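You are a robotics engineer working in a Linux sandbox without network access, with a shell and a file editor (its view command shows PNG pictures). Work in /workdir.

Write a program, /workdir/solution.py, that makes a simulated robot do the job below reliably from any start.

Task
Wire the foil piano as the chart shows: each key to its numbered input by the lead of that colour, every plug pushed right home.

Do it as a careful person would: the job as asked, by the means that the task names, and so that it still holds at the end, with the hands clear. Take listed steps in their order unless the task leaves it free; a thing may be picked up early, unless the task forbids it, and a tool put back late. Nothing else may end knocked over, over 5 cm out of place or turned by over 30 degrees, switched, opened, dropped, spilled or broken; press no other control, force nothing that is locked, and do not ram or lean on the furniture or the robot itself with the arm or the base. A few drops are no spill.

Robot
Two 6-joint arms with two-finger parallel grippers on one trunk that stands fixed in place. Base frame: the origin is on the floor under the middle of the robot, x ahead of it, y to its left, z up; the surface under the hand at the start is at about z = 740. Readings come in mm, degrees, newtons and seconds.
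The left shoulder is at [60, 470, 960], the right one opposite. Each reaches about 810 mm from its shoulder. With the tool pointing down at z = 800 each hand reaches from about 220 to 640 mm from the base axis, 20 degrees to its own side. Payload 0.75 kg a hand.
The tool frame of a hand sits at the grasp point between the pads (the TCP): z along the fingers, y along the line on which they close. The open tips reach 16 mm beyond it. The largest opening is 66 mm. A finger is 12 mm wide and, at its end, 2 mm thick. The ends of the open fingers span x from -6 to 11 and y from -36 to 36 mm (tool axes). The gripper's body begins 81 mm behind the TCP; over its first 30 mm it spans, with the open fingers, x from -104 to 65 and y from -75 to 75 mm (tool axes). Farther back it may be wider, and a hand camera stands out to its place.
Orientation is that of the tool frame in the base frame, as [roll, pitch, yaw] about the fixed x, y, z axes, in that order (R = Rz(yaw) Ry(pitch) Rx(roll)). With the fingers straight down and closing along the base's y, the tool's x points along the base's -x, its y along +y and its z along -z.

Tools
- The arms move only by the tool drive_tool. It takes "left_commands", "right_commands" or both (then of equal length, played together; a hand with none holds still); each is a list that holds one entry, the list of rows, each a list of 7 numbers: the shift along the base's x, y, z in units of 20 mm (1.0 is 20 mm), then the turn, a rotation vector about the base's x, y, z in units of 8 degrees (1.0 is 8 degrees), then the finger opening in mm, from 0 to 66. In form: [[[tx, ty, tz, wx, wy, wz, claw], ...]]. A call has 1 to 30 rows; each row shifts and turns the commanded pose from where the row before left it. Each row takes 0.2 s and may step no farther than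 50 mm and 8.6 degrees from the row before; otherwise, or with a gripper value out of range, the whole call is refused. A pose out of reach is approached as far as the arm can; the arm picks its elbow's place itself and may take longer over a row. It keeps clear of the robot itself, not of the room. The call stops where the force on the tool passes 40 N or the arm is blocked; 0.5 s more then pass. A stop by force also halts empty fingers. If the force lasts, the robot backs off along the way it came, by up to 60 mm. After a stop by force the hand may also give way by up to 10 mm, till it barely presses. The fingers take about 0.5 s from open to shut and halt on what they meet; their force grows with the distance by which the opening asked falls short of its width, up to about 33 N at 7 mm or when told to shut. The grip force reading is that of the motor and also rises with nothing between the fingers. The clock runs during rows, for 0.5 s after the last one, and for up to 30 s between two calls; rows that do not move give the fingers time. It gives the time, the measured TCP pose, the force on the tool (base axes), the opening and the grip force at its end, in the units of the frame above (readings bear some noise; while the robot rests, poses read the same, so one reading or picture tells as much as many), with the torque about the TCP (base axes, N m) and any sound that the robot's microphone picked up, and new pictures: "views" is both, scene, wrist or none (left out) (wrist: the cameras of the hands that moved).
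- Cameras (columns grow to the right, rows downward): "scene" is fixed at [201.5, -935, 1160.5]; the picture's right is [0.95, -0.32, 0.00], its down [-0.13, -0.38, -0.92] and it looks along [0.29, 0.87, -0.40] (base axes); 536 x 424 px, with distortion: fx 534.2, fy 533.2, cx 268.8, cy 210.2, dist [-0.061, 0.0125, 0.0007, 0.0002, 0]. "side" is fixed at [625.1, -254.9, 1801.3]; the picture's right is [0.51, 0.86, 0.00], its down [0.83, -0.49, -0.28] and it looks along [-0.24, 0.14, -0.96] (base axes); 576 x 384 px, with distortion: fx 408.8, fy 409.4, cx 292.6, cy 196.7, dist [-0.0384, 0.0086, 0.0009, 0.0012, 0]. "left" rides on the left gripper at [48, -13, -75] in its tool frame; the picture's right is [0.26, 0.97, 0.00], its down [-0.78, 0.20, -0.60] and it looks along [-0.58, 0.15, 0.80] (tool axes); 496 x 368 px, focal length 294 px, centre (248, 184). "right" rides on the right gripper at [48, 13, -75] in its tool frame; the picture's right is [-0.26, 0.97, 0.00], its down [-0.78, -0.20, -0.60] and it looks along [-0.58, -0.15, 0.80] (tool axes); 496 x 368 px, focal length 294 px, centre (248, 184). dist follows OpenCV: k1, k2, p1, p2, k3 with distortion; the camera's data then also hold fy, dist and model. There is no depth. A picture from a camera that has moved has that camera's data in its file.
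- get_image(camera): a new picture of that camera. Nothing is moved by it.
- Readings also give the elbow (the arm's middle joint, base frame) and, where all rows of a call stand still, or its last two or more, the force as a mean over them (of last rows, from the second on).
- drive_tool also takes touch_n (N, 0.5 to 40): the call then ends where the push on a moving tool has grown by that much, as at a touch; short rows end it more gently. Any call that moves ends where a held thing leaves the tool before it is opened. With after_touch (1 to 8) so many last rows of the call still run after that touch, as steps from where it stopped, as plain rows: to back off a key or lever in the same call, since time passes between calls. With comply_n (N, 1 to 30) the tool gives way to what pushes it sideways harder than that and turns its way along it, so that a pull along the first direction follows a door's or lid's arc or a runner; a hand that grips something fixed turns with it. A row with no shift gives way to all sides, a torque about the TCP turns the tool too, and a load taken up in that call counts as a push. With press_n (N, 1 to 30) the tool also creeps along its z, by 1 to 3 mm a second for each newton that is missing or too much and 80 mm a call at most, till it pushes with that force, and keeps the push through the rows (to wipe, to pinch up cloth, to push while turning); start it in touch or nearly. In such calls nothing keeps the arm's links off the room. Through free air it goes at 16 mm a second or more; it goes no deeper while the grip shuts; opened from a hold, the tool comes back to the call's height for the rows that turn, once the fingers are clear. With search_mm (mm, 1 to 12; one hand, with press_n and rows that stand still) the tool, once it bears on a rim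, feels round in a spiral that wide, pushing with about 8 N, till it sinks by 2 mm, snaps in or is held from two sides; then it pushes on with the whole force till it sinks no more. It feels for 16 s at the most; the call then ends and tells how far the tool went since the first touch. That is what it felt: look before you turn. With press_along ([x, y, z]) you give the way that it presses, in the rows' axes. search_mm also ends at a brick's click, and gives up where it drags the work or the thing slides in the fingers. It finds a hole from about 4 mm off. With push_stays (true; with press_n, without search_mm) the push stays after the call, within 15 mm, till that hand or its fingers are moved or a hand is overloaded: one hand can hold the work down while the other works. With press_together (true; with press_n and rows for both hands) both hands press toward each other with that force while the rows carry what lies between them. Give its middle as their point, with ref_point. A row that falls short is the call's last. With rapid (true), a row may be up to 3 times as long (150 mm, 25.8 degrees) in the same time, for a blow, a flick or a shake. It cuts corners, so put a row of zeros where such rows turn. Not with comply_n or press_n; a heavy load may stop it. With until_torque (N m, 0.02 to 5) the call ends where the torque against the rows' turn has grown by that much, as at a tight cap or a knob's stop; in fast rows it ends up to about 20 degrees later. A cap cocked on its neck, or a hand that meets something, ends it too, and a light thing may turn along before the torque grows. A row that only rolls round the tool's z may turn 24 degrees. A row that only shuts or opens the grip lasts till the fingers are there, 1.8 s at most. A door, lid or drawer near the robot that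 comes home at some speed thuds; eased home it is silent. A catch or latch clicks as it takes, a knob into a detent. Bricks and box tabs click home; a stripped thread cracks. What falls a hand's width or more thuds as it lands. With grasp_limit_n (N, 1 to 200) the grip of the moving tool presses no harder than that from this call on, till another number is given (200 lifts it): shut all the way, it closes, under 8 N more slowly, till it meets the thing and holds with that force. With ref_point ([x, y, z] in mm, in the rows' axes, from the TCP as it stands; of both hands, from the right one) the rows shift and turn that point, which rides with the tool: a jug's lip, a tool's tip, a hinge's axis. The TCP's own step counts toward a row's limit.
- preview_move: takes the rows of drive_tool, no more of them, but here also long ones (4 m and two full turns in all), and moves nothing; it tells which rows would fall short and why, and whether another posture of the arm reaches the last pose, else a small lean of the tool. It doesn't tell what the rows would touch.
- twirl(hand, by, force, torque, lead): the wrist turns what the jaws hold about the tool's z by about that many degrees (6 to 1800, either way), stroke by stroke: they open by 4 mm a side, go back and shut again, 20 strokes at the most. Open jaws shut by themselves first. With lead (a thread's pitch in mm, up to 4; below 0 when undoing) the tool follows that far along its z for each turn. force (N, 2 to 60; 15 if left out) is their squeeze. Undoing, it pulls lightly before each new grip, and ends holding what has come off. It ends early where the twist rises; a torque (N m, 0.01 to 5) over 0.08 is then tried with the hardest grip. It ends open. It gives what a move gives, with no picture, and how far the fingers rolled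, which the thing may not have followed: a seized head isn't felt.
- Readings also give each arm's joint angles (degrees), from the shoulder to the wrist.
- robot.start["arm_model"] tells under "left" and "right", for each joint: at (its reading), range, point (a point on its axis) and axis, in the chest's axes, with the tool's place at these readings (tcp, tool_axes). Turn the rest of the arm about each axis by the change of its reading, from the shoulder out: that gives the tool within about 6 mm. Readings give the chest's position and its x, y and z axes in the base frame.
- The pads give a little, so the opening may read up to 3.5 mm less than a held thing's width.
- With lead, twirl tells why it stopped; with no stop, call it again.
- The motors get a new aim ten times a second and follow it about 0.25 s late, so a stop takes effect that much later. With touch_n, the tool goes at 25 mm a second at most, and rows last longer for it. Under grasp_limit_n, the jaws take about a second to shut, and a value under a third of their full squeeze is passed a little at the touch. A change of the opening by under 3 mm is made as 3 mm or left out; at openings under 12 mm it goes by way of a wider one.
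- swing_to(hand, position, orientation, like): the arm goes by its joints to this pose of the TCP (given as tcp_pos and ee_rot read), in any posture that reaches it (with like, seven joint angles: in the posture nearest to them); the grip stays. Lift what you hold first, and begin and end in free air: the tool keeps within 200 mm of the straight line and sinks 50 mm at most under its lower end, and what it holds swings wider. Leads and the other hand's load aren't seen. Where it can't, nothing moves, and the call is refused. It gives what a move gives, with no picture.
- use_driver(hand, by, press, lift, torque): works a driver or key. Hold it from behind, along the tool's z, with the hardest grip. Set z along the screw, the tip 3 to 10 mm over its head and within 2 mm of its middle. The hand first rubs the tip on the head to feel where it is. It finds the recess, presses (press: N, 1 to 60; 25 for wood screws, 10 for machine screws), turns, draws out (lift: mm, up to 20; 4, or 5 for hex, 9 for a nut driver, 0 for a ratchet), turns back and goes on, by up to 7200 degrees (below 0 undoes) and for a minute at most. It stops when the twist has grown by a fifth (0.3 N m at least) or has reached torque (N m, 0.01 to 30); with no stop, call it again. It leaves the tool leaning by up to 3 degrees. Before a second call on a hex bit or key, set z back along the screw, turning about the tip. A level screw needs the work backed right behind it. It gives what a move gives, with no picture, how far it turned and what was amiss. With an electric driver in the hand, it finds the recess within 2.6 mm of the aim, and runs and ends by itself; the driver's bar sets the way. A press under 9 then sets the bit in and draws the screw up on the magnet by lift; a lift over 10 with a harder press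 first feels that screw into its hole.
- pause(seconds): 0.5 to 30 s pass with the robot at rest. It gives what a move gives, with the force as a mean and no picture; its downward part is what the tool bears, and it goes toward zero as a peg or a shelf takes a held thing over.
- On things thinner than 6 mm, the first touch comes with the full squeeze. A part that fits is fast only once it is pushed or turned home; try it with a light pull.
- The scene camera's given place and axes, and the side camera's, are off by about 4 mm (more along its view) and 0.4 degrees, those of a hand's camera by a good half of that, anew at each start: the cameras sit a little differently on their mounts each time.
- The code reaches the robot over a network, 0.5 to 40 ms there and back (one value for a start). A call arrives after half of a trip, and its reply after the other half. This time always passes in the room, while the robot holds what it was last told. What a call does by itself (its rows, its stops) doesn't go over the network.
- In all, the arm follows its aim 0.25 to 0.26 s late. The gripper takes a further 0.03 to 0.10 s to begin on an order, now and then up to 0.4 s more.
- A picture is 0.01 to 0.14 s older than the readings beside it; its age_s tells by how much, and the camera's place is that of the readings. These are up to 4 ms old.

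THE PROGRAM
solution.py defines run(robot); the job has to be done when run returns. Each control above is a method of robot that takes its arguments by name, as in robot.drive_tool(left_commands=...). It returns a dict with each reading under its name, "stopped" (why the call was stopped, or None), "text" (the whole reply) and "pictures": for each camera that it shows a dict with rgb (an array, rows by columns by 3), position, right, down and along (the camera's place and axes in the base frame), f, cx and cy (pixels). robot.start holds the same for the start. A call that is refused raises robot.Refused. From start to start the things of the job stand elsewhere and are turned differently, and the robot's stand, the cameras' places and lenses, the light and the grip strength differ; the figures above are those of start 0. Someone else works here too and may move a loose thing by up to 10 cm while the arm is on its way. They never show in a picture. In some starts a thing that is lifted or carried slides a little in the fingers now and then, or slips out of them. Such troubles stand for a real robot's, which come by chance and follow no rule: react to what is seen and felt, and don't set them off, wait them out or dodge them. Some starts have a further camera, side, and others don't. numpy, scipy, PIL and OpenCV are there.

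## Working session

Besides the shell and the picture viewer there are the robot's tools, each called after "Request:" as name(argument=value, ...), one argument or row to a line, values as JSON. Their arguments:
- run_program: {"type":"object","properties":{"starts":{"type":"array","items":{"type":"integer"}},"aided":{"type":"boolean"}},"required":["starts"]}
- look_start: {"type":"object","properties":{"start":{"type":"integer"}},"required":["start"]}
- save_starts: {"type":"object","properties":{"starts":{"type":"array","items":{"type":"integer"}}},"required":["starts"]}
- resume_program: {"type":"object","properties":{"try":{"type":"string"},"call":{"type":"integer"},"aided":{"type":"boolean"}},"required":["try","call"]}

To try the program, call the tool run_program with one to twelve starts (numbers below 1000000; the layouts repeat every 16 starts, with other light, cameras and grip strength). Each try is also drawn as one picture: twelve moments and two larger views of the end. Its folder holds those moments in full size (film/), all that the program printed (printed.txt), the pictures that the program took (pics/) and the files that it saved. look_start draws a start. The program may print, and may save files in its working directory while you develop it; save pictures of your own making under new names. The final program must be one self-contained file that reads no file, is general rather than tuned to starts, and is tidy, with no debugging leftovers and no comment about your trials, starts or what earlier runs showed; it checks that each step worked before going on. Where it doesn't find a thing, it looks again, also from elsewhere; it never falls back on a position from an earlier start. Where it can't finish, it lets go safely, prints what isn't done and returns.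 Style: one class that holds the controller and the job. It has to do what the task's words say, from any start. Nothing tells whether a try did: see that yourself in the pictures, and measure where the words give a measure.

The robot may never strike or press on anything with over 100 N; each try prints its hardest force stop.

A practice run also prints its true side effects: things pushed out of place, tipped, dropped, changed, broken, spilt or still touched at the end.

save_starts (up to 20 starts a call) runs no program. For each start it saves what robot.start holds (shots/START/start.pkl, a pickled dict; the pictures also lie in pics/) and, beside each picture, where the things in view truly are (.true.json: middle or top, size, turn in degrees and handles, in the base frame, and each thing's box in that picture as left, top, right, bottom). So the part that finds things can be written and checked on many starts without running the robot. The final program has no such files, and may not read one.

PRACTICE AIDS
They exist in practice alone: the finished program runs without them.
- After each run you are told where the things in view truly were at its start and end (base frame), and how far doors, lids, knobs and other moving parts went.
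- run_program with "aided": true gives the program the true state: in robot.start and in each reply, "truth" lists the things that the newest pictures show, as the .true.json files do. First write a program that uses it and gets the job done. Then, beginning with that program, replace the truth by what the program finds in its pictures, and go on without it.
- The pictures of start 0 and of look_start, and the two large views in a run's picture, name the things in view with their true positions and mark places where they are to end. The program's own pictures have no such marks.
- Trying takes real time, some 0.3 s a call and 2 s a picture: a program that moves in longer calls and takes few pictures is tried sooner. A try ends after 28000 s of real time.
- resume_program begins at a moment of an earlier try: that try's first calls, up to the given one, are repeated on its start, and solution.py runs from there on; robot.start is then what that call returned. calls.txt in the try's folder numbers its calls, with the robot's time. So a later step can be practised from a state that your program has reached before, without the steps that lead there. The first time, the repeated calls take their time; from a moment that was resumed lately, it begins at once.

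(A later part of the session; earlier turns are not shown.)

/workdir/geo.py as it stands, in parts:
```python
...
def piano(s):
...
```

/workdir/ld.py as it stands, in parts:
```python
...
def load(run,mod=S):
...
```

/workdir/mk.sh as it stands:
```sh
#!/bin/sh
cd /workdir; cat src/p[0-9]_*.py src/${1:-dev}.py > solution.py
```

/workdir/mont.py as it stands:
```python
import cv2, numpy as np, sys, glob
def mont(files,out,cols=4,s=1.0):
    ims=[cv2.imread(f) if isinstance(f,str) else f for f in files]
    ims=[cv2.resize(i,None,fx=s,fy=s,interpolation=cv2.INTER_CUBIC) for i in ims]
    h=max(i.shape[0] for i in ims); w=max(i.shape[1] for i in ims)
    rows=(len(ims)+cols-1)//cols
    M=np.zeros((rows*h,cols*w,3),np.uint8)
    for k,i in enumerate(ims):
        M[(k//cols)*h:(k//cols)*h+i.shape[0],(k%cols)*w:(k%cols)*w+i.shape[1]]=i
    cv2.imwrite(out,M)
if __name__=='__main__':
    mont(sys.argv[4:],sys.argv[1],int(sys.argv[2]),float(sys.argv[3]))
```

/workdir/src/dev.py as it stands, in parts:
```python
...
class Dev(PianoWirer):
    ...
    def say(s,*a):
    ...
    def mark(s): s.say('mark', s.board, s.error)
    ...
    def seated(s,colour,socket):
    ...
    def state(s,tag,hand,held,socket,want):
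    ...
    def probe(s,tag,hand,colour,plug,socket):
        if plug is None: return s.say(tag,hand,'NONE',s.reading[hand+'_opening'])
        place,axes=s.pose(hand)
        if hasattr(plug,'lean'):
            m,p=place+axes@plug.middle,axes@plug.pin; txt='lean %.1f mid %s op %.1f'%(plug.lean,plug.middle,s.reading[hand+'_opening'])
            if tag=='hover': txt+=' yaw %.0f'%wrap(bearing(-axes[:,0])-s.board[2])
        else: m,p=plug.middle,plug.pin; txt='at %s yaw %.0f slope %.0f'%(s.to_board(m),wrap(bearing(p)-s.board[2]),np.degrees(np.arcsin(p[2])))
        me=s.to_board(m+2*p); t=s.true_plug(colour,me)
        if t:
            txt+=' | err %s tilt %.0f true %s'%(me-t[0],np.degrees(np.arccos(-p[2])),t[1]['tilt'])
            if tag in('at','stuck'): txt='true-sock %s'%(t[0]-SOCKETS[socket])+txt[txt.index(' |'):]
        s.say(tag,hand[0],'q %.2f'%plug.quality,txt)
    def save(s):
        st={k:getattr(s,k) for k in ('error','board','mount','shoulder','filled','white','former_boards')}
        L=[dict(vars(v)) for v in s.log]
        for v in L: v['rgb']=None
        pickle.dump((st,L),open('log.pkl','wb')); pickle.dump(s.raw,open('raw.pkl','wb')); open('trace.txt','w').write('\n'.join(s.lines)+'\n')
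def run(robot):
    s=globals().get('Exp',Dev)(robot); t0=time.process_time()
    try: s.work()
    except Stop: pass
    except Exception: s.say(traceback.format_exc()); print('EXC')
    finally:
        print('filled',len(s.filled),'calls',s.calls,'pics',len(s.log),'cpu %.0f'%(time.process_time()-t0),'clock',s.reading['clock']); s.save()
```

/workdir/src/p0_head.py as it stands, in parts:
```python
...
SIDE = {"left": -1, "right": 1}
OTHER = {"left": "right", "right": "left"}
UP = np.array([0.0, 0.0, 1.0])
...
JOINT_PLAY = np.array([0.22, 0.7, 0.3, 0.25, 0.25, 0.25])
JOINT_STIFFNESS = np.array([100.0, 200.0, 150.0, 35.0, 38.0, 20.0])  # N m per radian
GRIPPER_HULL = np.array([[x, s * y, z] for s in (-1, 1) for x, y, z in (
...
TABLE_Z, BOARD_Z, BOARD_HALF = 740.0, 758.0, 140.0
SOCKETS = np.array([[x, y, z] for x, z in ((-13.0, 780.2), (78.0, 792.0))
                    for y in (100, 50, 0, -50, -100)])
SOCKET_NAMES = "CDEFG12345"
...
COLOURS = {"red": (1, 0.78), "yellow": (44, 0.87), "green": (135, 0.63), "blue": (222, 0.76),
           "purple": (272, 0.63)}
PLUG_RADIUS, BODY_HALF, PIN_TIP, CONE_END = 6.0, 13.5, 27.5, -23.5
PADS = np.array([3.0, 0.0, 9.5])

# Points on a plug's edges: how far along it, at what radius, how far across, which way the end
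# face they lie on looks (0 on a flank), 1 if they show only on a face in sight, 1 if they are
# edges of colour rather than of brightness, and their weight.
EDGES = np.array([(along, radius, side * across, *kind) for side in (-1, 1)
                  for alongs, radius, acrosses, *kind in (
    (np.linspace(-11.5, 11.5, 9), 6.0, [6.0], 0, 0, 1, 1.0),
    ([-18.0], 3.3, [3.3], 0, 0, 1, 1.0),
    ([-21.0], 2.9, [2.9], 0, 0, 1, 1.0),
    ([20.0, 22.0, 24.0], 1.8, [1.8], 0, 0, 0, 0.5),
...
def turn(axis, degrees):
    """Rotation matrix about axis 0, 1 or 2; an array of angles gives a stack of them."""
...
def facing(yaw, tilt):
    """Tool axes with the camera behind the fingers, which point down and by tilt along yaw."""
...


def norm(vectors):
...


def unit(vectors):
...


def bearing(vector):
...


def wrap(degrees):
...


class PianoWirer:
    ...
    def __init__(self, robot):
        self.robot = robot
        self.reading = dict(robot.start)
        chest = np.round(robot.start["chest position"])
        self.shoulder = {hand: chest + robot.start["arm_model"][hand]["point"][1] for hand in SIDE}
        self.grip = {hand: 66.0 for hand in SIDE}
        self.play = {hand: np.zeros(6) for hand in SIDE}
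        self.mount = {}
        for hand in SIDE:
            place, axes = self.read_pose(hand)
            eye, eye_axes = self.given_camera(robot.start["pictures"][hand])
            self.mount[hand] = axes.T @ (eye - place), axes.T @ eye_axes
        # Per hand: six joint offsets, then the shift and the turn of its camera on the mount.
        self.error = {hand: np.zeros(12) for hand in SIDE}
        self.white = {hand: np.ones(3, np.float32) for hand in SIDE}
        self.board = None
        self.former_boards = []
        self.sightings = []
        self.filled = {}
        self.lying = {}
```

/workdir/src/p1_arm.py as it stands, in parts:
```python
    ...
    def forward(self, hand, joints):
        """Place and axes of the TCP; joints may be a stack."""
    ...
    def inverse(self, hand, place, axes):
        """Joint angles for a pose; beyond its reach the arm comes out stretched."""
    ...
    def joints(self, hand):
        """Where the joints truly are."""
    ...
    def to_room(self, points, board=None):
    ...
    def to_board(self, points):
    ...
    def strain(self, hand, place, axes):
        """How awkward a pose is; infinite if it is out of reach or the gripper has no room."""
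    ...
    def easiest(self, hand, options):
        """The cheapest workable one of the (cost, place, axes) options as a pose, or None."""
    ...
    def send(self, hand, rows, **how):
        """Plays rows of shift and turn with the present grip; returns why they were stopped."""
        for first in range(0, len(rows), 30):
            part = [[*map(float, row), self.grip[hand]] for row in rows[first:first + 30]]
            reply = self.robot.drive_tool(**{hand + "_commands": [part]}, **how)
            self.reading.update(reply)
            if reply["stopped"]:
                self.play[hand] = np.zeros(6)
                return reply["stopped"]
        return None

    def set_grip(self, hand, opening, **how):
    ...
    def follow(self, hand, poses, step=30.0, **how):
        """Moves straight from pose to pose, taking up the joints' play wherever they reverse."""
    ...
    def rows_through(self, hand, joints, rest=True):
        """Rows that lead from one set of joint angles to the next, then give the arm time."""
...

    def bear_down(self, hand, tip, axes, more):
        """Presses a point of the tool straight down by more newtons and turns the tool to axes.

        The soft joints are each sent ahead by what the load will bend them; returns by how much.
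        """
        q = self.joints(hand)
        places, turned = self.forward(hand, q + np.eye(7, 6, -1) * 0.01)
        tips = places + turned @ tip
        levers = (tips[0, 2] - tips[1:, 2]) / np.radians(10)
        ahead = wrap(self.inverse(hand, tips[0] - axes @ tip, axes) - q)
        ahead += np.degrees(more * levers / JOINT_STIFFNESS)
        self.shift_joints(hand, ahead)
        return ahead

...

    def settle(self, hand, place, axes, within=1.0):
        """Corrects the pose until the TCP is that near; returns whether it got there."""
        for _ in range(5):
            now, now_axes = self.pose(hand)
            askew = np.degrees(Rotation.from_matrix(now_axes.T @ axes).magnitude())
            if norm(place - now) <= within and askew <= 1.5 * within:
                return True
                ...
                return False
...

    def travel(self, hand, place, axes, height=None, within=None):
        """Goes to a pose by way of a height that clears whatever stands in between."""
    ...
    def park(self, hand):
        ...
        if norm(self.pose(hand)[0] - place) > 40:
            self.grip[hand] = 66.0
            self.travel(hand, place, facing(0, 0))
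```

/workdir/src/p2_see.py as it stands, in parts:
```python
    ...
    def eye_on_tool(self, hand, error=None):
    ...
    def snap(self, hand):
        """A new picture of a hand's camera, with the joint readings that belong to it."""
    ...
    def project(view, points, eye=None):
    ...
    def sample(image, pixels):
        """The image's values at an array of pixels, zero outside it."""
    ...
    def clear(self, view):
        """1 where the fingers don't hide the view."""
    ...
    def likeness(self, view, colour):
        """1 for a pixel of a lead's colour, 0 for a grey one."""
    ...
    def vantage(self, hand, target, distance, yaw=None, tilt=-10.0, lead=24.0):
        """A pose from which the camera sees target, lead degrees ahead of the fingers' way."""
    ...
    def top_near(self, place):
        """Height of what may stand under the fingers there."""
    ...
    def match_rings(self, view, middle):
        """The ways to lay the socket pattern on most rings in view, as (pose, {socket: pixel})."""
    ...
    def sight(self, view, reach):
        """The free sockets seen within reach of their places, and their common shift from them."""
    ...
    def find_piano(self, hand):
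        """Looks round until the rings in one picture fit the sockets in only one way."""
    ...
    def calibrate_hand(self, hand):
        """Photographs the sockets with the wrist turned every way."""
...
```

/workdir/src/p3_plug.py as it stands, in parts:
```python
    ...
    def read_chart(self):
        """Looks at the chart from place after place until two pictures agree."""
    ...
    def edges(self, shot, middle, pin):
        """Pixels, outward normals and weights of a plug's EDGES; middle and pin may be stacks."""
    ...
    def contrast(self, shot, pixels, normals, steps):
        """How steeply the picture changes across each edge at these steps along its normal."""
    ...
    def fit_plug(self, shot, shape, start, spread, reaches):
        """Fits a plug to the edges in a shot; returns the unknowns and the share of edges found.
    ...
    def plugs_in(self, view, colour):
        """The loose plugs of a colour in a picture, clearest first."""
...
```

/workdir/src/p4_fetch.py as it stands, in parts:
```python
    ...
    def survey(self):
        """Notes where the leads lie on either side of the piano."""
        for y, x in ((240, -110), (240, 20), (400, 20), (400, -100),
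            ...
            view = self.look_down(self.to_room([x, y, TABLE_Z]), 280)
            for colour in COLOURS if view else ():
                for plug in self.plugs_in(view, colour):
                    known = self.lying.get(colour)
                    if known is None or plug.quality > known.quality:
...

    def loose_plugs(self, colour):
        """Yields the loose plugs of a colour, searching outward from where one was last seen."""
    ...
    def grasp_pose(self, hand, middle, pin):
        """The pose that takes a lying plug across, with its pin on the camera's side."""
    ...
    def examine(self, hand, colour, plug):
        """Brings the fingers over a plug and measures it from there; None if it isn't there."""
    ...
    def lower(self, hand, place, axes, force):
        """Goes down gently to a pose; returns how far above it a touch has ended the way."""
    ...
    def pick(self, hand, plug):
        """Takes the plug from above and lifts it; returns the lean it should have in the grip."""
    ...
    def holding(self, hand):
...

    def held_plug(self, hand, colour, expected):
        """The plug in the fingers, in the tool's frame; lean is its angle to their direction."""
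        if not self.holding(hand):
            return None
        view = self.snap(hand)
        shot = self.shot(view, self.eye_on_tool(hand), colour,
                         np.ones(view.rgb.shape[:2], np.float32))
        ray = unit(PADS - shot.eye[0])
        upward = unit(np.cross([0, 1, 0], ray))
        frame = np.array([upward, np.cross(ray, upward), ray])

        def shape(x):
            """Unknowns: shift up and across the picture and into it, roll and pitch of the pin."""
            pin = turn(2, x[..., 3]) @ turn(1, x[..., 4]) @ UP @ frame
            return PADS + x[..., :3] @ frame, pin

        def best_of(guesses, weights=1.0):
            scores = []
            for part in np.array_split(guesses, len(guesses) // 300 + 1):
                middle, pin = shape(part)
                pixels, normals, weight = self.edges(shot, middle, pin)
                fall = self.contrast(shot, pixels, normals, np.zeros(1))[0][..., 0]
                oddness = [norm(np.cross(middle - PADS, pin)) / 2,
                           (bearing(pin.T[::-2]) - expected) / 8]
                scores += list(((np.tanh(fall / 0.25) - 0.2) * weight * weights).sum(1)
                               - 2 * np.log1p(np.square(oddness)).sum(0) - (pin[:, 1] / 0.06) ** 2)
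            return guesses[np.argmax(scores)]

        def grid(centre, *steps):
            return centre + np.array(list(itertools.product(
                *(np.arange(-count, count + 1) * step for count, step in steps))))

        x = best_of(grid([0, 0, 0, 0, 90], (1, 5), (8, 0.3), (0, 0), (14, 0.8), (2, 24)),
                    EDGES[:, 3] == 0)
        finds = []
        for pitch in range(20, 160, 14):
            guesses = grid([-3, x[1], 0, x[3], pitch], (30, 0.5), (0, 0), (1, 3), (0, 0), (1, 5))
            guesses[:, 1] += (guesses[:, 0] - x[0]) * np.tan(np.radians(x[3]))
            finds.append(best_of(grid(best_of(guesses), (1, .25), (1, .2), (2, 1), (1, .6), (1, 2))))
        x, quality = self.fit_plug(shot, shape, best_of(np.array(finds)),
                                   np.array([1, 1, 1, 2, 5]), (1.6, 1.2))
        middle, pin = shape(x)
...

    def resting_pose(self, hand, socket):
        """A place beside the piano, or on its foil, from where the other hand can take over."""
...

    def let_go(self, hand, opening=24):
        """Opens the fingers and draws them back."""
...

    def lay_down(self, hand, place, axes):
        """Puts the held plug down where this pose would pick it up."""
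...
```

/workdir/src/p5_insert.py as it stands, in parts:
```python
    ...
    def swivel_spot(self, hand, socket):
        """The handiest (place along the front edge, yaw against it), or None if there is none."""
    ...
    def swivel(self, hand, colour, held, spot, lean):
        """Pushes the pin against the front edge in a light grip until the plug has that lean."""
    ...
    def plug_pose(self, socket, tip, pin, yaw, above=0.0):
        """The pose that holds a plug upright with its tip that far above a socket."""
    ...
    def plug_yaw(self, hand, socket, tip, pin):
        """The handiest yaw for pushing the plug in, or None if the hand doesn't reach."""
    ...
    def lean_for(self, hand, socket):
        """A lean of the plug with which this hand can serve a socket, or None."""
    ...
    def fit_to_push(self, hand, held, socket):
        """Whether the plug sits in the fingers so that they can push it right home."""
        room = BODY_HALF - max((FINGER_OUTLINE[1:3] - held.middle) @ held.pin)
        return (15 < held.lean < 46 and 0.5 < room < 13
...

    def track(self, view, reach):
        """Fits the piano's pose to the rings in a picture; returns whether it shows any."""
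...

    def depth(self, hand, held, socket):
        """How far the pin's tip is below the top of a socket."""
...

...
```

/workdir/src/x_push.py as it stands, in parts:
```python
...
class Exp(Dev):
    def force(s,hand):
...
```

```bash
cd /workdir && grep -h heard runs/*/trace.txt | sed 's/.*drive//' | sed 's/[0-9.]\+/N/g' | sort | uniq -c | sort -rn | head -12 | cut -c1-260; cat ld.py; ls shots/0/pics; python3 - <<'E'
import json,glob
for s in range(16):
    T={}
    for f in glob.glob(f'shots/{s}/pics/*.true.json'):
        d=json.load(open(f)); d=d if isinstance(d,list) else d.get('things',d)
        for t in d: T[(t['name'],tuple(t['centre']) if 'centre' in t else None)]=t
    p=[t for t in T.values() if 'piano' in t['name']][0]
    import numpy as np
    a=np.radians(p['yaw']+90); R=np.array([[np.cos(a),-np.sin(a)],[np.sin(a),np.cos(a)]])
    out=[]
    for c in ('yellow','red','green','purple','blue'):
        out.append(c[0]+':'+' '.join('(%d,%d)'%tuple((np.array(t['centre'][:2])-p['centre'][:2])@R) for t in T.values() if t['name']==c+' plug'))
    print(s,p['centre'][:2],round(p['yaw']+90),*out)
E
```

```text
     25  None ['heard: pop']
      8  None ['heard: snap']
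      1  stopped in row N (right hand): it sank and bears again, or is held from two sides; the commanded pose is now  ['the right tool went since the first touch: [-N, -N, -N]', 'heard: snap']
      1  stopped in row N (left hand): it sank and bears again, or is held from two sides; the commanded pose is now the measured one ['the left tool went since the first touch: [N, N, -N]', 'heard: snap']
import pickle,numpy as np,glob,sys,importlib,types,cv2,json
sys.path.insert(0,'/workdir')
import solution as S
from types import SimpleNamespace as NS
from mont import mont
np.set_printoptions(precision=1,suppress=True,linewidth=200)
def load(run,mod=S):
    d=glob.glob('/workdir/runs/%s*'%run)[0] if not run.startswith('/') else run
    d=('/workdir/runs/'+run) if glob.glob('/workdir/runs/'+run) else d
    st,L=pickle.load(open(d+'/log.pkl','rb'))
    w=mod.PianoWirer.__new__(mod.PianoWirer); w.sightings=[]; w.lying={}; w.__dict__.update(st)
    V=[NS(**v) for v in L]
    fs=sorted((f for f in glob.glob(d+'/pics/*.png') if not f.split('/')[-1].startswith('000_') and ('left' in f or 'right' in f)),key=lambda f:int(f.split('/')[-1].split('_')[0]))
    for i,v in enumerate(V):
        v.eye=w.eye_in_room(v.hand,v.joints)
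        if v.rgb is None: v.file=fs[i]; v.rgb=cv2.imread(fs[i])[...,::-1].copy()
    return w,V
def over(w,v,eye,middle,pin,img=None,k=4,half=75,col=(0,255,0)):
    px,nr,wt=w.edges(NS(view=v,eye=eye),middle,pin); c=w.project(v,middle,eye).astype(int)
    im=np.clip(v.rgb[...,::-1]*1.6,0,255).astype(np.uint8) if img is None else cv2.cvtColor(np.uint8(img*255),cv2.COLOR_GRAY2BGR)
    M=np.array([[k,0,-k*(c[0]-half)],[0,k,-k*(c[1]-half)]],float)
    o=cv2.warpAffine(im,M,(2*half*k,2*half*k),flags=cv2.INTER_CUBIC)
    for p in px[wt>0]: cv2.circle(o,tuple(np.int32(np.round(M@[*p,1]))),1,col,-1)
    return o
000_left.json
000_left.png
000_left.true.json
000_right.json
000_right.png
000_right.true.json
000_scene.json
000_scene.png
000_scene.true.json
000_side.json
000_side.png
000_side.true.json
0 [509.0, -148.0] 6 y:(-124,252) (-143,216) r:(2,323) (-8,284) g:(-130,394) (-116,358) p:(-158,-222) (-155,-262) b:(-87,-283) (-106,-317)
1 [403.0, -1.0] -4 y:(-119,249) (-99,214) r:(37,310) (39,267) g:(21,418) (10,381) p:(35,-181) (29,-221) b:(65,-265) (64,-304)
2 [438.0, -179.0] 3 y:(-20,212) (-24,172) r:(-68,377) (-58,337) g:(9,466) (13,418) p:(-146,-185) (-160,-224) b:(-106,-281) (-120,-320)
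3 [423.0, -64.0] 5 y:(-59,262) (-79,227) r:(-66,347) (-71,307) g:(28,423) (37,384) p:(-107,-169) (-80,-201) b:(-122,-258) (-113,-297)
4 [487.0, -137.0] 3 y:(-87,220) (-98,181) r:(-131,323) (-132,283) g:(-131,411) (-109,379) p:(-165,-192) (-172,-232) b:(-100,-295) (-111,-333)
5 [436.0, 10.0] 4 y:(-126,229) (-143,193) r:(18,323) (0,288) g:(-87,382) (-74,345) p:(-130,-246) (-136,-285) b:(-15,-315) (-39,-347)
6 [405.0, 43.0] -2 y:(-122,212) (-108,175) r:(33,324) (53,290) g:(-97,401) (-109,364) p:(-19,-222) (-15,-262) b:(33,-316) (28,-355)
7 [421.0, -53.0] 4 y:(-74,220) (-70,181) r:(13,318) (9,279) g:(-31,437) (-22,398) p:(-97,-218) (-93,-259) b:(-5,-352) (-31,-382)
8 [444.0, -116.0] 7 y:(-114,248) (-119,209) r:(-30,330) (-42,292) g:(-46,413) (-30,377) p:(-141,-174) (-138,-213) b:(-39,-268) (-18,-301)
9 [452.0, 4.0] 5 y:(-57,246) (-53,207) r:(87,307) (63,275) g:(-4,408) (9,371) p:(-139,-199) (-147,-239) b:(-52,-283) (-34,-318)
10 [457.0, -115.0] 10 y:(-134,270) (-148,233) r:(3,332) (8,292) g:(-64,484) (-55,445) p:(-123,-179) (-136,-216) b:(-63,-322) (-53,-361)
11 [396.0, -80.0] -3 y:(-65,239) (-70,200) r:(-1,347) (-19,311) g:(-104,410) (-124,374) p:(-94,-187) (-74,-221) b:(-102,-317) (-101,-357)
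12 [464.0, -52.0] -4 y:(-149,231) (-168,195) r:(-43,331) (-25,294) g:(-51,426) (-61,386) p:(-88,-241) (-84,-281) b:(16,-268) (23,-310)
13 [482.0, -79.0] -1 y:(-122,277) (-111,239) r:(13,321) (-2,284) g:(-82,436) (-65,399) p:(3,-203) (-6,-243) b:(-118,-266) (-132,-303)
14 [408.0, -18.0] 1 y:(-109,263) (-114,224) r:(24,301) (18,261) g:(-87,420) (-108,385) p:(-109,-164) (-108,-204) b:(55,-302) (50,-341)
15 [435.0, 3.0] 4 y:(-116,260) (-103,222) r:(-8,326) (-16,287) g:(-69,440) (-52,405) p:(-16,-171) (-14,-213) b:(-72,-286) (-55,-322)
```

```bash
cd /workdir && cp -r src /tmp/src_bak1 && python3 - <<'E'
import re
def sub(path, old, new, count=1):
    s=open(path).read()
    assert old in s, (path, old)
    open(path,'w').write(s.replace(old,new,count))
sub('src/p0_head.py','[100.0, 200.0, 150.0, 35.0, 38.0, 20.0]','[120.0, 200.0, 225.0, 55.0, 68.0, 25.0]')
sub('src/p0_head.py','''PADS = np.array([3.0, 0.0, 9.5])
''','''PADS = np.array([3.0, 0.0, 9.5])

# The steps of a push: newtons, and how the plug is rocked forward and sideways meanwhile.
PUSHES = ((8, 0, 0), (13, 0, 0), (16, 0, 0), (17, 3, 0), (17, -3, 0), (17, 0, 2.5), (17, 0, -2.5),
          (18, 6, 0), (18, -6, 0), (20, 0, 0), (20, 3, 3), (20, 3, -3), (20, -3, -3), (20, -3, 3))
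''')
sub('src/p0_head.py','''        self.lying = {}
''','''        self.lying = {}
        self.heard = set()
''')
sub('src/p1_arm.py','''            self.reading.update(reply)
''','''            self.reading.update(reply)
            self.heard |= {sound for sound in ("snap", "pop") if sound in reply["text"]}
            self.force = np.array(reply.get(hand + "_mean force") or reply[hand + "_wrist_force"])
''')
sub('src/p0_head.py','''        self.heard = set()
''','''        self.heard = set()
        self.force = np.zeros(3)
''')
s=open('src/p1_arm.py').read()
a=s.index('    def bear_down'); b=s.index('    def settle')
s=s[:a]+'''    def bear(self, hand, tip, axes, force):
        """Turns the tool to axes about a point of it and makes that point meet this force.

        The soft joints are each sent ahead by what the lacking force will bend them.
        """
        q = self.joints(hand)
        places, turned = self.forward(hand, q + np.eye(7, 6, -1) * 0.01)
        tips = places + turned @ tip
        levers = (tips[1:] - tips[0]) / np.radians(10)
        ahead = wrap(self.inverse(hand, tips[0] - axes @ tip, axes) - q)
        ahead -= np.degrees(levers @ ((force - self.force) * [0.8, 0.8, 1]) / JOINT_STIFFNESS)
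        self.play[hand] = np.zeros(6)
        self.send(hand, self.rows_through(hand, np.linspace(q, q + ahead, 4)))

'''+s[b:]
open('src/p1_arm.py','w').write(s)
sub('src/p2_see.py','''        self.grip[hand] = 66.0
        self.travel(hand, *pose)
''','''        if not self.holding(hand):
            self.grip[hand] = 66.0
        self.travel(hand, *pose)
''')
s=open('src/p4_fetch.py').read()
a=s.index('    def held_plug'); b=s.index('    def resting_pose')
s=s[:a]+'''    def held_plug(self, hand, colour, expected):
        """The plug in the fingers, in the tool's frame; lean is its angle to their direction."""
        if not self.holding(hand):
            return None
        view = self.snap(hand)
        shot = self.shot(view, self.eye_on_tool(hand), colour,
                         np.ones(view.rgb.shape[:2], np.float32))
        ray = unit(PADS - shot.eye[0])
        upward = unit(np.cross([0, 1, 0], ray))
        frame = np.array([upward, np.cross(ray, upward), ray])

        def shape(x):
            """Unknowns: shift up and across the picture and into it, roll and pitch of the pin."""
            pin = turn(2, x[..., 3]) @ turn(1, x[..., 4]) @ UP @ frame
            return PADS + x[..., :3] @ frame, pin

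        def scores(guesses, weights=1.0):
            middle, pin = shape(guesses)
            pixels, normals, weight = self.edges(shot, middle, pin)
            fall = self.contrast(shot, pixels, normals, np.zeros(1))[0][..., 0]
            off_pads = norm(np.cross(middle - PADS, pin))
            return (((np.tanh(fall / 0.25) - 0.2) * weight * weights).sum(1)
                    - (pin[:, 1] / 0.06) ** 2 - 2 * np.log1p((off_pads / 2) ** 2))

        def best_of(guesses, weights=1.0):
            parts = np.array_split(guesses, len(guesses) // 300 + 1)
            return guesses[np.argmax(np.concatenate([scores(part, weights) for part in parts]))]

        def grid(centre, *steps):
            return centre + np.array(list(itertools.product(
                *(np.arange(-count, count + 1) * step for count, step in steps))))

        flanks = best_of(grid([0, 0, 0, 0, 90], (1, 5), (8, 0.3), (0, 0), (14, 0.8), (2, 24)),
                         EDGES[:, 3] == 0)
        plugs = []
        for pitch in range(20, 160, 14):
            guesses = grid([-3, flanks[1], 0, flanks[3], pitch],
                           (30, 0.5), (0, 0), (1, 3), (0, 0), (1, 5))
            guesses[:, 1] += (guesses[:, 0] - flanks[0]) * np.tan(np.radians(flanks[3]))
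            guess = best_of(grid(best_of(guesses), (1, 0.25), (1, 0.2), (2, 1), (1, 0.6), (1, 2)))
            x, quality = self.fit_plug(shot, shape, guess, np.array([1, 1, 1, 2, 5]), (1.6, 1.2))
            middle, pin = shape(x)
            lean = bearing(pin[::-2])
            plugs.append(SimpleNamespace(
                middle=middle, pin=pin, lean=lean, tip=middle + PIN_TIP * pin, view=view,
                quality=quality, score=scores(x[None])[0] - np.log1p(((lean - expected) / 15) ** 2)))
        plug = max(plugs, key=lambda plug: plug.score)
        return plug if plug.quality > 0.4 else None

'''+s[b:]
open('src/p4_fetch.py','w').write(s)
E
grep -n "mean force" -r runs/016_start14/calls.txt | head -2; python3 - <<'E'
import pickle
R=pickle.load(open('/workdir/runs/016_start14/raw.pkl','rb'))
for r in R[58:62]: print(r[0],r[1],{k:v for k,v in r[2].items() if 'commands' not in k},r[3].keys(), r[3].get('mean force'), r[3]['wrist_force'])
E
```

```text
80 right {} dict_keys(['tcp_pos', 'ee_rot', 'wrist_force', 'mean force', 'moment', 'opening', 'grasp_force', 'joint angles', 'elbow']) [-1.66, -2.22, 0.68] [-1.7, -2.4, 0.8]
81 right {} dict_keys(['tcp_pos', 'ee_rot', 'wrist_force', 'mean force', 'moment', 'opening', 'grasp_force', 'joint angles', 'elbow']) [-1.76, -2.51, 0.49] [-1.2, -2.5, 1.2]
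82 right {} dict_keys(['tcp_pos', 'ee_rot', 'wrist_force', 'mean force', 'moment', 'opening', 'grasp_force', 'joint angles', 'elbow']) [-1.67, -2.5, 0.47] [-1.7, -2.6, 0.2]
83 right {} dict_keys(['tcp_pos', 'ee_rot', 'wrist_force', 'mean force', 'moment', 'opening', 'grasp_force', 'joint angles', 'elbow']) [0.11, 0.09, -1.03] [0.3, 0.8, -1.1]
```

```bash
cd /workdir && ./mk.sh && cat > t20.py <<'E'
from ld import *
for s in range(112,124):
    w,V=load('012_start%d'%s); out={}
    tr=open('runs/012_start%d/trace.txt'%s).read().split('\n')
    n0=[int(l.split()[0].split('/')[1]) for l in tr if ' chart ' in l][0]; n1=[int(l.split()[0].split('/')[1]) for l in tr if ' mark ' in l][0]
    for v in V[n0+1:n1+1]:
        w.board=v.board; side=np.sign(w.to_board(v.eye[0])[1])
        for c in S.COLOURS:
            L=w.likeness(v,c)*w.clear(v)
            for d in (6,):
                edge=np.array([[x,side*(140+d),743] for x in range(-140,141,2)],float)
                val=w.sample(L,w.project(v,w.to_room(edge)))
                if val.max()>0.55: out.setdefault(c,[]).append('%.2f:%s'%(val.max(),[int(edge[val>0.55][k,0]) for k in (0,-1)]))
    print(s%16,out)
E
python3 t20.py
```

```text
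Traceback (most recent call last):
  File "/workdir/t20.py", line 4, in <module>
    tr=open('runs/012_start%d/trace.txt'%s).read().split('\n')
       ~~~~^^^^^^^^^^^^^^^^^^^^^^^^^^^^^^^^
FileNotFoundError: [Errno 2] No such file or directory: 'runs/012_start112/trace.txt'
```

```bash
cd /workdir && ls runs/012_start112; cut -c1-150 runs/012_start112/printed.txt | head -12; ls runs/015_start5; head -5 runs/015_start5/trace.txt | cut -c1-150
```

```text
calls.txt
film
film.png
log.pkl
pics
printed.txt
solution.py
right True True views 2 13 rings 87 rms 0.27 max 0.80 [-0.   0.1 -0.  -1.  -0.  -1.6  3.7 -1.2  0.3  0.1  0.1  0. ] [ 511.8 -152.9    5.6]
left True True views 13 20 rings 51 rms 0.30 max 0.82 [-1.4 -0.3  0.2  3.7  0.7 -0.8 -0.2  1.6  0.6 -0.3 -0.  -0. ] [ 509.6 -149.9    6. ]
cpu 5.102655758 clock 147.7
calls.txt
film
film.png
log.pkl
pics
printed.txt
solution.py
trace.txt
58/24 t113 chart {'red': (0, 6), 'yellow': (1, 5), 'green': (2, 7), 'blue': (3, 9), 'purple': (4, 8)}
75/32 t147 mark [441.7  13.5   3.9] {'left': array([ 1.1, -0. ,  0.3, -4.1, -1.6,  2.1, -1.6, -0.3, -2.2, -0.1, -0.3, -0. ]), 'right': array([-0.9,  0
75/32 t147 --- yellow D
81/34 t160 examined l q 1.00 at [-146.1  192.4  745. ] yaw 153 slope 6 | err [-4.  -0.2 -0.8] tilt 96 true 90
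89/35 t172 picked l q 0.97 lean 100.6 mid [ 7.6 -0.7  9.1] op 11.1 | err [-5.5  0.3  0.8] tilt 100 true 91
```

```bash
cd /workdir && sed -i "s/for s in range(112,124):/for s in (1,3,5,6,7,9,11,14):/; s/012_start/015_start/g" t20.py && python3 t20.py
```

```text
1 {}
3 {'yellow': ['0.78:[32, 70]'], 'purple': ['0.98:[-6, 74]', '0.99:[-2, 6]']}
5 {'yellow': ['0.90:[-68, 26]']}
6 {}
7 {}
9 {}
11 {'purple': ['0.95:[-36, 68]', '0.95:[-36, -28]']}
14 {'purple': ['0.93:[22, 44]']}
```

```bash
cd /workdir && python3 - <<'E'
def sub(path, old, new, count=1):
    s=open(path).read()
    assert old in s, (path, old)
    open(path,'w').write(s.replace(old,new,count))
sub('src/p0_head.py','''        self.lying = {}
''','''        self.lying = {}
        self.caught = {}
''')
sub('src/p4_fetch.py','''        """Notes where the leads lie on either side of the piano."""''','''        """Notes where the leads lie on either side of the piano, and which run under its edge."""''')
sub('src/p4_fetch.py','''            for colour in COLOURS if view else ():
                for plug in self.plugs_in(view, colour):
''','''            edge = self.to_room([[along, np.sign(y) * (BOARD_HALF + 6), TABLE_Z + 3]
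                                 for along in np.arange(-BOARD_HALF, BOARD_HALF, 2)])
            for colour in COLOURS if view else ():
                cord = self.sample(self.likeness(view, colour), self.project(view, edge)) > 0.6
                if cord.any():
                    self.caught[colour] = edge[cord].mean(0)
                for plug in self.plugs_in(view, colour):
''')
s=open('src/p4_fetch.py').read()
a=s.index('    def resting_pose'); b=s.index('    def let_go')
s=s[:a]+'''    def draw_out(self, hand, point):
        """Draws the held lead up and away from where its cord is caught under the board."""
        inward = self.board[2] - 90 * np.sign(self.to_board(point)[1])
        pose = self.easiest(hand, [
            ((askew / 20) ** 2 + (slant / 45 - 1) ** 2 * 9 + (tilt / 15 + 2) ** 2,
             point + 250 * turn(2, inward + askew) @ turn(1, -slant) @ UP, facing(inward + askew, tilt))
            for askew in range(-60, 61, 15) for slant in (45, 30, 15) for tilt in (-30, -15, 0)])
        if pose:
            place, axes = pose
            self.follow(hand, [(point + 0.65 * (place - point), axes)])
            self.follow(hand, [(place, axes)], 10)

    def resting_pose(self, hand, taker, colour, socket):
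        """A free place beside the piano, within the cord's reach, where taker can pick up again."""
        anchors = [self.to_room(SOCKETS[k]) for k, owner in self.filled.items() if owner == colour]
        others = [plug.middle - back * plug.pin for other, plug in self.lying.items()
                  if other != colour and other not in self.filled.values() for back in (0, 60, 120)]
        options = []
        for x, y, yaw in itertools.product(range(-120, 41, 40), (180, 205, 230, -180, -205, -230),
                                           range(0, 360, 30)):
            middle = self.to_room([x, y, TABLE_Z + PLUG_RADIUS])
            pin = turn(2, self.board[2] + yaw)[:, 0]
            axes = facing(bearing(-pin), 0)
            place = middle - 2 * pin - axes @ PADS
            if all(norm(middle - anchor) < 250 for anchor in anchors):
                cost = (wrap(yaw - 180) / 60) ** 2 + (abs(y - SOCKETS[socket, 1]) + abs(x + 80)) / 60
                cost += sum(max(0, 90 - norm(middle - other)) for other in others) / 20
                options.append((cost + 2 * self.strain(taker, place, axes), place, axes))
        return self.easiest(hand, options)

'''+s[b:]
s=s[:s.index('    def lay_down')]+'''    def lay_down(self, hand, taker, colour, socket):
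        """Puts the held plug down for taker to pick up, or else where it is."""
        place, axes = (self.resting_pose(hand, taker, colour, socket)
                       or (self.pose(hand)[0] * [1, 1, 0] + TABLE_Z * UP, facing(0, 0)))
        self.say('lay down', hand, self.to_board(place))
        self.travel(hand, place + max(30, self.top_near(place) - place[2]) * UP, axes, 850)
        self.lower(hand, place + UP, axes, 4)
        self.let_go(hand)
        self.lying[colour] = SimpleNamespace(middle=place, pin=axes[:, 0], quality=0)
'''
open('src/p4_fetch.py','w').write(s)

s=open('src/p5_insert.py').read()
a=s.index('    def depth(')
s=s[:a]+'''    def locate(self, hand, view):
        """Brings the piano's pose up to date from a picture of it, or else by looking round."""
        ways = self.match_rings(view, self.to_room([30, 0, 0]))
        most = len(ways[0][1]) if ways else 1
        if len(self.sight(view, 8)[0]) < most:
            self.say('   piano moved?', len(ways), most)
            if len(ways) != 1 or most < 4:
                return self.find_piano(hand)
            self.board = ways[0][0]
        return self.track(view, 8)

    def depth(self, hand, held, socket):
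        """How far the pin's tip is below the top of a socket."""
        place, axes = self.pose(hand)
        return SOCKETS[socket, 2] - (place + axes @ held.tip)[2]

    def enter(self, hand, colour, held, socket, yaw):
        """Lowers the pin into the socket as far as it goes freely; returns whether it is in."""
        place, axes = self.plug_pose(socket, held.tip, held.pin, yaw)
        self.follow(hand, [(place + 11 * UP, axes)])
        self.settle(hand, place + 7 * UP, axes, 0.7)
        self.follow(hand, [(place + 3 * UP, axes)], 3)
        self.friction = self.force
        self.lower(hand, place - 15 * UP, axes, 4)
        self.state('lowered', hand, held, socket, axes)
        if self.depth(hand, held, socket) < 4.5:
            self.send(hand, np.zeros((10, 6)), press_n=6, search_mm=5, press_along=[0, 0, -1])
            self.play[hand] = np.zeros(6)
            self.state('searched', hand, held, socket, axes)
        self.peek(hand, colour, held, socket)
        return "snap" in self.heard or 4.5 < self.depth(hand, held, socket) < 13

    def push(self, hand, colour, held, socket, yaw):
        """Presses and rocks the plug until it snaps home, then eases off; returns whether it did."""
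        upright = self.plug_pose(socket, held.tip, held.pin, yaw)[1]
        for force, forward, sideways in PUSHES:
            if "snap" in self.heard or self.depth(hand, held, socket) > 17:
                break
            rock = turn(2, yaw) @ turn(1, forward) @ turn(0, sideways) @ turn(2, -yaw)
            self.bear(hand, held.tip, rock @ upright, self.friction + force * UP)
            self.state('push%d,%d,%d' % (force, forward, sideways), hand, held, socket, upright)
        for _ in range(2):
            self.bear(hand, held.tip, self.pose(hand)[1], 0.2 * self.force)
        self.state('eased', hand, held, socket, upright)
        if "snap" not in self.heard: self.peek(hand, colour, held, socket)
        return "snap" in self.heard

    def regrip(self, hand, colour, socket, yaw, gap):
        """Takes a new hold of a plug that stands out of its socket by gap."""
        pin = turn(1, 30) @ UP
        place, axes = self.plug_pose(socket, PADS + 29 * pin, pin, yaw, gap + BODY_HALF - PIN_TIP)
        self.set_grip(hand, 24)
        if norm(place - self.pose(hand)[0]) > 20:
            self.travel(hand, place - 30 * axes[:, 2], axes, 890, 1.5)
        self.follow(hand, [(place, axes)], 8)
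        self.settle(hand, place, axes, 1.0)
        self.set_grip(hand, 0)
        held = self.held_plug(hand, colour, 30)
        self.probe('regripped', hand, colour, held, socket)
        return held

    def insert(self, hand, colour, held, socket):
        """Carries the plug over a socket and pushes it home; returns whether it went in."""
        for _ in range(3):
            if not self.fit_to_push(hand, held, socket):
                return False
            yaw = self.plug_yaw(hand, socket, held.tip, held.pin)
            place, axes = self.plug_pose(socket, held.tip, held.pin, yaw, 18)
            if not self.travel(hand, place, axes, 875 if norm(place - self.pose(hand)[0]) > 40 else 0):
                return False
            held = self.held_plug(hand, colour, held.lean)
            self.probe('hover', hand, colour, held, socket)
            if not self.fit_to_push(hand, held, socket):
                return False
            if not self.track(held.view, 8):
                self.say('   no rings')
                self.find_piano(hand)
                continue
            self.heard.discard("snap")
            if self.enter(hand, colour, held, socket, yaw):
                if not self.push(hand, colour, held, socket, yaw):
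                    held = self.regrip(hand, colour, socket, yaw, 5)
                    if self.fit_to_push(hand, held, socket):
                        self.push(hand, colour, held, socket, yaw)
            if "snap" in self.heard:
                self.let_go(hand)
                self.filled[socket] = colour
                self.track(self.snap(hand), 8)
                self.seated(colour, socket)
                return True
            place, axes = self.pose(hand)
            self.follow(hand, [(place + 32 * UP, axes)], 5)
        return False

    # ---------------------------------------------------------------- the job

    def fetch(self, colour, socket):
        """Picks up a plug of a colour, if possible with a hand that can serve the socket.

        Returns the hand and the lean that the plug should have in it, or None if none is found.
        """
        unable = {hand: self.lean_for(hand, socket) is None for hand in SIDE}
        for plug in self.loose_plugs(colour):
            self.say('   found', self.to_board(plug.middle), wrap(bearing(plug.pin) - self.board[2]), np.degrees(np.arcsin(plug.pin[2])), plug.quality)
            for hand in sorted(SIDE, key=lambda hand: (
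                    unable[hand], norm(plug.middle - self.shoulder[hand]))):
                if plug and self.grasp_pose(hand, plug.middle, plug.pin):
                    plug = self.examine(hand, colour, plug)
                    if plug and self.grasp_pose(hand, plug.middle, plug.pin):
                        self.probe('examined', hand, colour, plug, None)
                        return hand, self.pick(hand, plug)
        return None

    def make_ready(self, hand, colour, socket, expected):
        """Checks the piano's pose and swivels the picked plug; returns how it is held then."""
        pose = self.vantage(hand, self.to_room([20, SOCKETS[socket, 1] / 2, 785]), 215,
                            yaw=self.board[2], tilt=8, lead=20)
        if pose:
            self.travel(hand, *pose)
        held = self.held_plug(hand, colour, expected)
        self.probe('picked', hand, colour, held, socket)
        if held:
            self.locate(hand, held.view)
        for _ in range(2):
            lean = self.lean_for(hand, socket)
            if held and lean and 40 < held.lean < 108 and self.reading[hand + "_opening"] < 12.5:
                held = self.swivel(hand, colour, held, self.swivel_spot(hand, socket), lean)
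                self.probe('swivelled', hand, colour, held, socket)
        return held

    def connect(self, colour, socket):
        """Gets a plug of a colour into a socket; returns whether that worked."""
        for _ in range(6):
            fetched = self.fetch(colour, socket)
            if fetched is None:
                return False
            hand, lean = fetched
            if not self.holding(hand):
                self.say('   missed', self.grip[hand], self.reading[hand + '_opening'])
                continue
            if colour in self.caught:
                self.draw_out(hand, self.caught.pop(colour))
                self.say('   drawn out')
            able = self.lean_for(hand, socket) is not None
            if able and self.insert(hand, colour, self.make_ready(hand, colour, socket, lean), socket):
                return True
            if self.holding(hand):
                self.lay_down(hand, hand if able else OTHER[hand], colour, socket)
        return False

    def work(self):
        if not (self.find_piano("right") or self.find_piano("left")):
            print("Not done: the piano wasn't found.")
            return
        for hand in ("right", "left"):
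            self.calibrate_hand(hand)
        wiring = self.read_chart()
        self.say('chart', wiring)
        self.survey()
        order = sorted(wiring, key=lambda colour: abs(self.to_board(self.lying[colour].middle)[1])
                       if colour in self.lying else np.inf)
        self.mark()
        for colour in order:
            for socket in wiring[colour]:
                self.say('---', colour, SOCKET_NAMES[socket])
                if not self.connect(colour, socket):
                    self.say('FAILED')
                    break
        for hand in SIDE:
            self.park(hand)
'''
s=s.replace('''        """Whether the plug sits in the fingers so that they can push it right home."""
''','''        """Whether a plug sits in the fingers so that they can push it right home."""
        if held is None:
            return False
''')
open('src/p5_insert.py','w').write(s)
sub('src/p0_head.py','''        self.force = np.zeros(3)
''','''        self.force = self.friction = np.zeros(3)
''')
sub('src/dev.py','CAP=430','CAP=1500')
sub('src/dev.py','''    def save(s):''','''    def peek(s,hand,colour,held,socket):
        if s.robot.start.get('truth'): s.snap(hand); s.probe('at',hand,colour,held,socket)
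    def save(s):''')
sub('src/dev.py',"""        print('filled',len(s.filled)""","""        print('filled',len(s.filled),'heard',s.heard""")
sub('src/dev.py',"""        s.say(tag,hand[0],'q %.2f'%plug.quality,txt)""","""        if tag=='picked' and s.piano: txt+=' piano %s %s'%(s.piano['centre'][:2],s.piano['yaw']+90)
        s.say(tag,hand[0],'q %.2f'%plug.quality,txt)""")
E
./mk.sh; python3 -c "import solution"
```

```text
(no output)
```

Request:
run_program(
  starts=[1,5,11,0],
  aided=true,
)

```text
start 1: the program ran to its end; ended at 1502 s after 765 calls; force stops 0; side effects: pn green lead b is still touched; picture: runs/017_start1/film.png
truly, at the start (base frame, mm): red patch lead middle [569.0, 294.0, 744.0]; red plug middle [462.0, 306.0, 749.0], turned 95.0 degrees; red plug middle [461.0, 263.0, 746.0], turned 100.0 degrees; yellow patch lead middle [407.0, 287.0, 743.0]; yellow plug middle [301.0, 256.0, 746.0], turned 117.0 degrees; yellow plug middle [319.0, 220.0, 746.0], turned 117.0 degrees; green patch lead middle [555.0, 400.0, 743.0]; green plug middle [454.0, 415.0, 746.0], turned 89.0 degrees; green plug middle [440.0, 379.0, 746.0], turned 98.0 degrees; blue patch lead middle [555.0, -300.0, 743.0]; blue plug middle [450.0, -270.0, 746.0], turned 84.0 degrees; blue plug middle [446.0, -309.0, 746.0], turned 84.0 degrees; purple patch lead middle [527.0, -228.0, 743.0]; purple plug middle [426.0, -185.0, 746.0], turned 77.0 degrees; purple plug middle [417.0, -224.0, 746.0], turned 77.0 degrees; foil piano middle [403.0, -1.0, 766.0], turned -94.0 degrees
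truly, at the end (base frame, mm): red patch lead middle [450.0, 71.0, 800.0]; red plug middle [487.0, 43.0, 804.0], turned -93.0 degrees; red plug middle [400.0, 99.0, 792.0], turned 110.0 degrees; yellow patch lead middle [431.0, 58.0, 804.0]; yellow plug middle [396.0, 50.0, 792.0], turned 70.0 degrees; yellow plug middle [490.0, 93.0, 804.0], turned 87.0 degrees; green patch lead middle [354.0, 22.0, 891.0]; green plug middle [392.0, 0.0, 792.0], turned 71.0 degrees; green plug middle [335.0, 45.0, 958.0], turned -176.0 degrees; blue patch lead middle [432.0, -59.0, 809.0]; blue plug middle [389.0, -50.0, 792.0], turned 100.0 degrees; blue plug middle [476.0, -107.0, 804.0], turned -134.0 degrees; purple patch lead middle [440.0, -157.0, 785.0]; purple plug middle [542.0, -104.0, 762.0], turned -28.0 degrees; purple plug middle [385.0, -100.0, 792.0], turned 77.0 degrees; foil piano middle [403.0, -1.0, 766.0], turned -94.0 degrees
filled 8 heard set() calls 765 pics 198 cpu 62 clock 1501.5

start 5: the program ran to its end; ended at 1505 s after 722 calls; force stops 0; side effects: pn green lead a is still touched; pn green lead is still touched; picture: runs/017_start5/film.png
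truly, at the start (base frame, mm): red patch lead middle [521.0, 269.0, 743.0]; red plug middle [432.0, 334.0, 746.0], turned 65.0 degrees; red plug middle [415.0, 298.0, 746.0], turned 65.0 degrees; yellow patch lead middle [386.0, 169.0, 743.0]; yellow plug middle [294.0, 230.0, 746.0], turned 67.0 degrees; yellow plug middle [279.0, 193.0, 746.0], turned 66.0 degrees; green patch lead middle [428.0, 412.0, 743.0]; green plug middle [322.0, 385.0, 746.0], turned 115.0 degrees; green plug middle [338.0, 349.0, 746.0], turned 115.0 degrees; blue patch lead middle [522.0, -383.0, 743.0]; blue plug middle [443.0, -306.0, 746.0], turned 56.0 degrees; blue plug middle [421.0, -339.0, 746.0], turned 56.0 degrees; purple patch lead middle [430.0, -267.0, 743.0]; purple plug middle [323.0, -245.0, 746.0], turned 85.0 degrees; purple plug middle [320.0, -284.0, 746.0], turned 85.0 degrees; foil piano middle [436.0, 10.0, 767.0], turned -86.0 degrees
truly, at the end (base frame, mm): red patch lead middle [462.0, 56.0, 817.0]; red plug middle [510.0, 64.0, 804.0], turned -46.0 degrees; red plug middle [416.0, 108.0, 792.0], turned 80.0 degrees; yellow patch lead middle [472.0, 67.0, 805.0]; yellow plug middle [507.0, 114.0, 804.0], turned -67.0 degrees; yellow plug middle [419.0, 58.0, 792.0], turned 85.0 degrees; green patch lead middle [362.0, 38.0, 812.0]; green plug middle [273.0, -2.0, 823.0], turned -73.0 degrees; green plug middle [420.0, 177.0, 749.0], turned -163.0 degrees; blue patch lead middle [463.0, -48.0, 809.0]; blue plug middle [521.0, -85.0, 804.0], turned -143.0 degrees; blue plug middle [426.0, -42.0, 792.0], turned 91.0 degrees; purple patch lead middle [464.0, -53.0, 795.0]; purple plug middle [430.0, -92.0, 792.0], turned 92.0 degrees; purple plug middle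 [523.0, -47.0, 798.0], turned -145.0 degrees; foil piano middle [434.0, 9.0, 766.0], turned -86.0 degrees
filled 7 heard {'snap'} calls 722 pics 181 cpu 56 clock 1505.4

start 11: the program ran to its end; ended at 1504 s after 814 calls; force stops 0; side effects: pn green lead a is still touched; picture: runs/017_start11/film.png
truly, at the start (base frame, mm): red patch lead middle [497.0, 197.0, 743.0]; red plug middle [413.0, 267.0, 746.0], turned 61.0 degrees; red plug middle [393.0, 232.0, 746.0], turned 60.0 degrees; yellow patch lead middle [446.0, 124.0, 743.0]; yellow plug middle [343.0, 163.0, 746.0], turned 79.0 degrees; yellow plug middle [336.0, 124.0, 746.0], turned 79.0 degrees; green patch lead middle [392.0, 259.0, 743.0]; green plug middle [313.0, 335.0, 746.0], turned 57.0 degrees; green plug middle [291.0, 301.0, 746.0], turned 57.0 degrees; blue patch lead middle [385.0, -415.0, 743.0]; blue plug middle [277.0, -392.0, 746.0], turned 88.0 degrees; blue plug middle [276.0, -432.0, 746.0], turned 88.0 degrees; purple patch lead middle [397.0, -231.0, 743.0]; purple plug middle [292.0, -262.0, 746.0], turned 117.0 degrees; purple plug middle [310.0, -297.0, 746.0], turned 117.0 degrees; foil piano middle [396.0, -80.0, 767.0], turned -93.0 degrees
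truly, at the end (base frame, mm): red patch lead middle [402.0, -43.0, 837.0]; red plug middle [389.0, 20.0, 792.0], turned -25.0 degrees; red plug middle [478.0, -34.0, 804.0], turned 71.0 degrees; yellow patch lead middle [434.0, -3.0, 809.0]; yellow plug middle [387.0, -30.0, 792.0], turned 73.0 degrees; yellow plug middle [480.0, 16.0, 804.0], turned 84.0 degrees; green patch lead middle [402.0, -72.0, 912.0]; green plug middle [364.0, -80.0, 987.0], turned -98.0 degrees; green plug middle [385.0, -80.0, 792.0], turned -85.0 degrees; blue patch lead middle [418.0, -143.0, 813.0]; blue plug middle [471.0, -184.0, 804.0], turned -136.0 degrees; blue plug middle [382.0, -130.0, 792.0], turned 85.0 degrees; purple patch lead middle [431.0, -139.0, 802.0]; purple plug middle [380.0, -180.0, 792.0], turned 95.0 degrees; purple plug middle [473.0, -134.0, 804.0], turned -97.0 degrees; foil piano middle [396.0, -80.0, 766.0], turned -93.0 degrees
filled 9 heard {'snap'} calls 814 pics 179 cpu 71 clock 1503.6

start 0: the program ran to its end; ended at 1501 s after 724 calls; force stops 0; side effects: none; picture: runs/017_start0/film.png
truly, at the start (base frame, mm): red patch lead middle [581.0, 135.0, 743.0]; red plug middle [478.0, 174.0, 746.0], turned 80.0 degrees; red plug middle [471.0, 134.0, 746.0], turned 80.0 degrees; yellow patch lead middle [452.0, 32.0, 743.0]; yellow plug middle [359.0, 90.0, 746.0], turned 69.0 degrees; yellow plug middle [344.0, 52.0, 746.0], turned 69.0 degrees; green patch lead middle [443.0, 263.0, 743.0]; green plug middle [338.0, 231.0, 746.0], turned 117.0 degrees; green plug middle [356.0, 196.0, 746.0], turned 117.0 degrees; blue patch lead middle [544.0, -499.0, 743.0]; blue plug middle [452.0, -439.0, 746.0], turned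 67.0 degrees; blue plug middle [436.0, -475.0, 746.0], turned 67.0 degrees; purple patch lead middle [485.0, -388.0, 743.0]; purple plug middle [375.0, -386.0, 746.0], turned 99.0 degrees; purple plug middle [382.0, -425.0, 746.0], turned 99.0 degrees; foil piano middle [509.0, -148.0, 767.0], turned -84.0 degrees
truly, at the end (base frame, mm): red patch lead middle [511.0, -90.0, 818.0]; red plug middle [488.0, -50.0, 792.0], turned 146.0 degrees; red plug middle [583.0, -90.0, 804.0], turned -71.0 degrees; yellow patch lead middle [554.0, -44.0, 805.0]; yellow plug middle [493.0, -99.0, 792.0], turned 109.0 degrees; yellow plug middle [578.0, -40.0, 804.0], turned 68.0 degrees; green patch lead middle [497.0, -90.0, 786.0]; green plug middle [497.0, -149.0, 792.0], turned -99.0 degrees; green plug middle [486.0, 63.0, 747.0], turned 25.0 degrees; blue patch lead middle [549.0, -203.0, 809.0]; blue plug middle [503.0, -199.0, 792.0], turned 93.0 degrees; blue plug middle [598.0, -239.0, 804.0], turned -123.0 degrees; purple patch lead middle [552.0, -205.0, 802.0]; purple plug middle [508.0, -249.0, 792.0], turned 82.0 degrees; purple plug middle [593.0, -190.0, 804.0], turned -70.0 degrees; foil piano middle [509.0, -148.0, 766.0], turned -84.0 degrees
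filled 9 heard {'snap'} calls 724 pics 117 cpu 54 clock 1501.3
```

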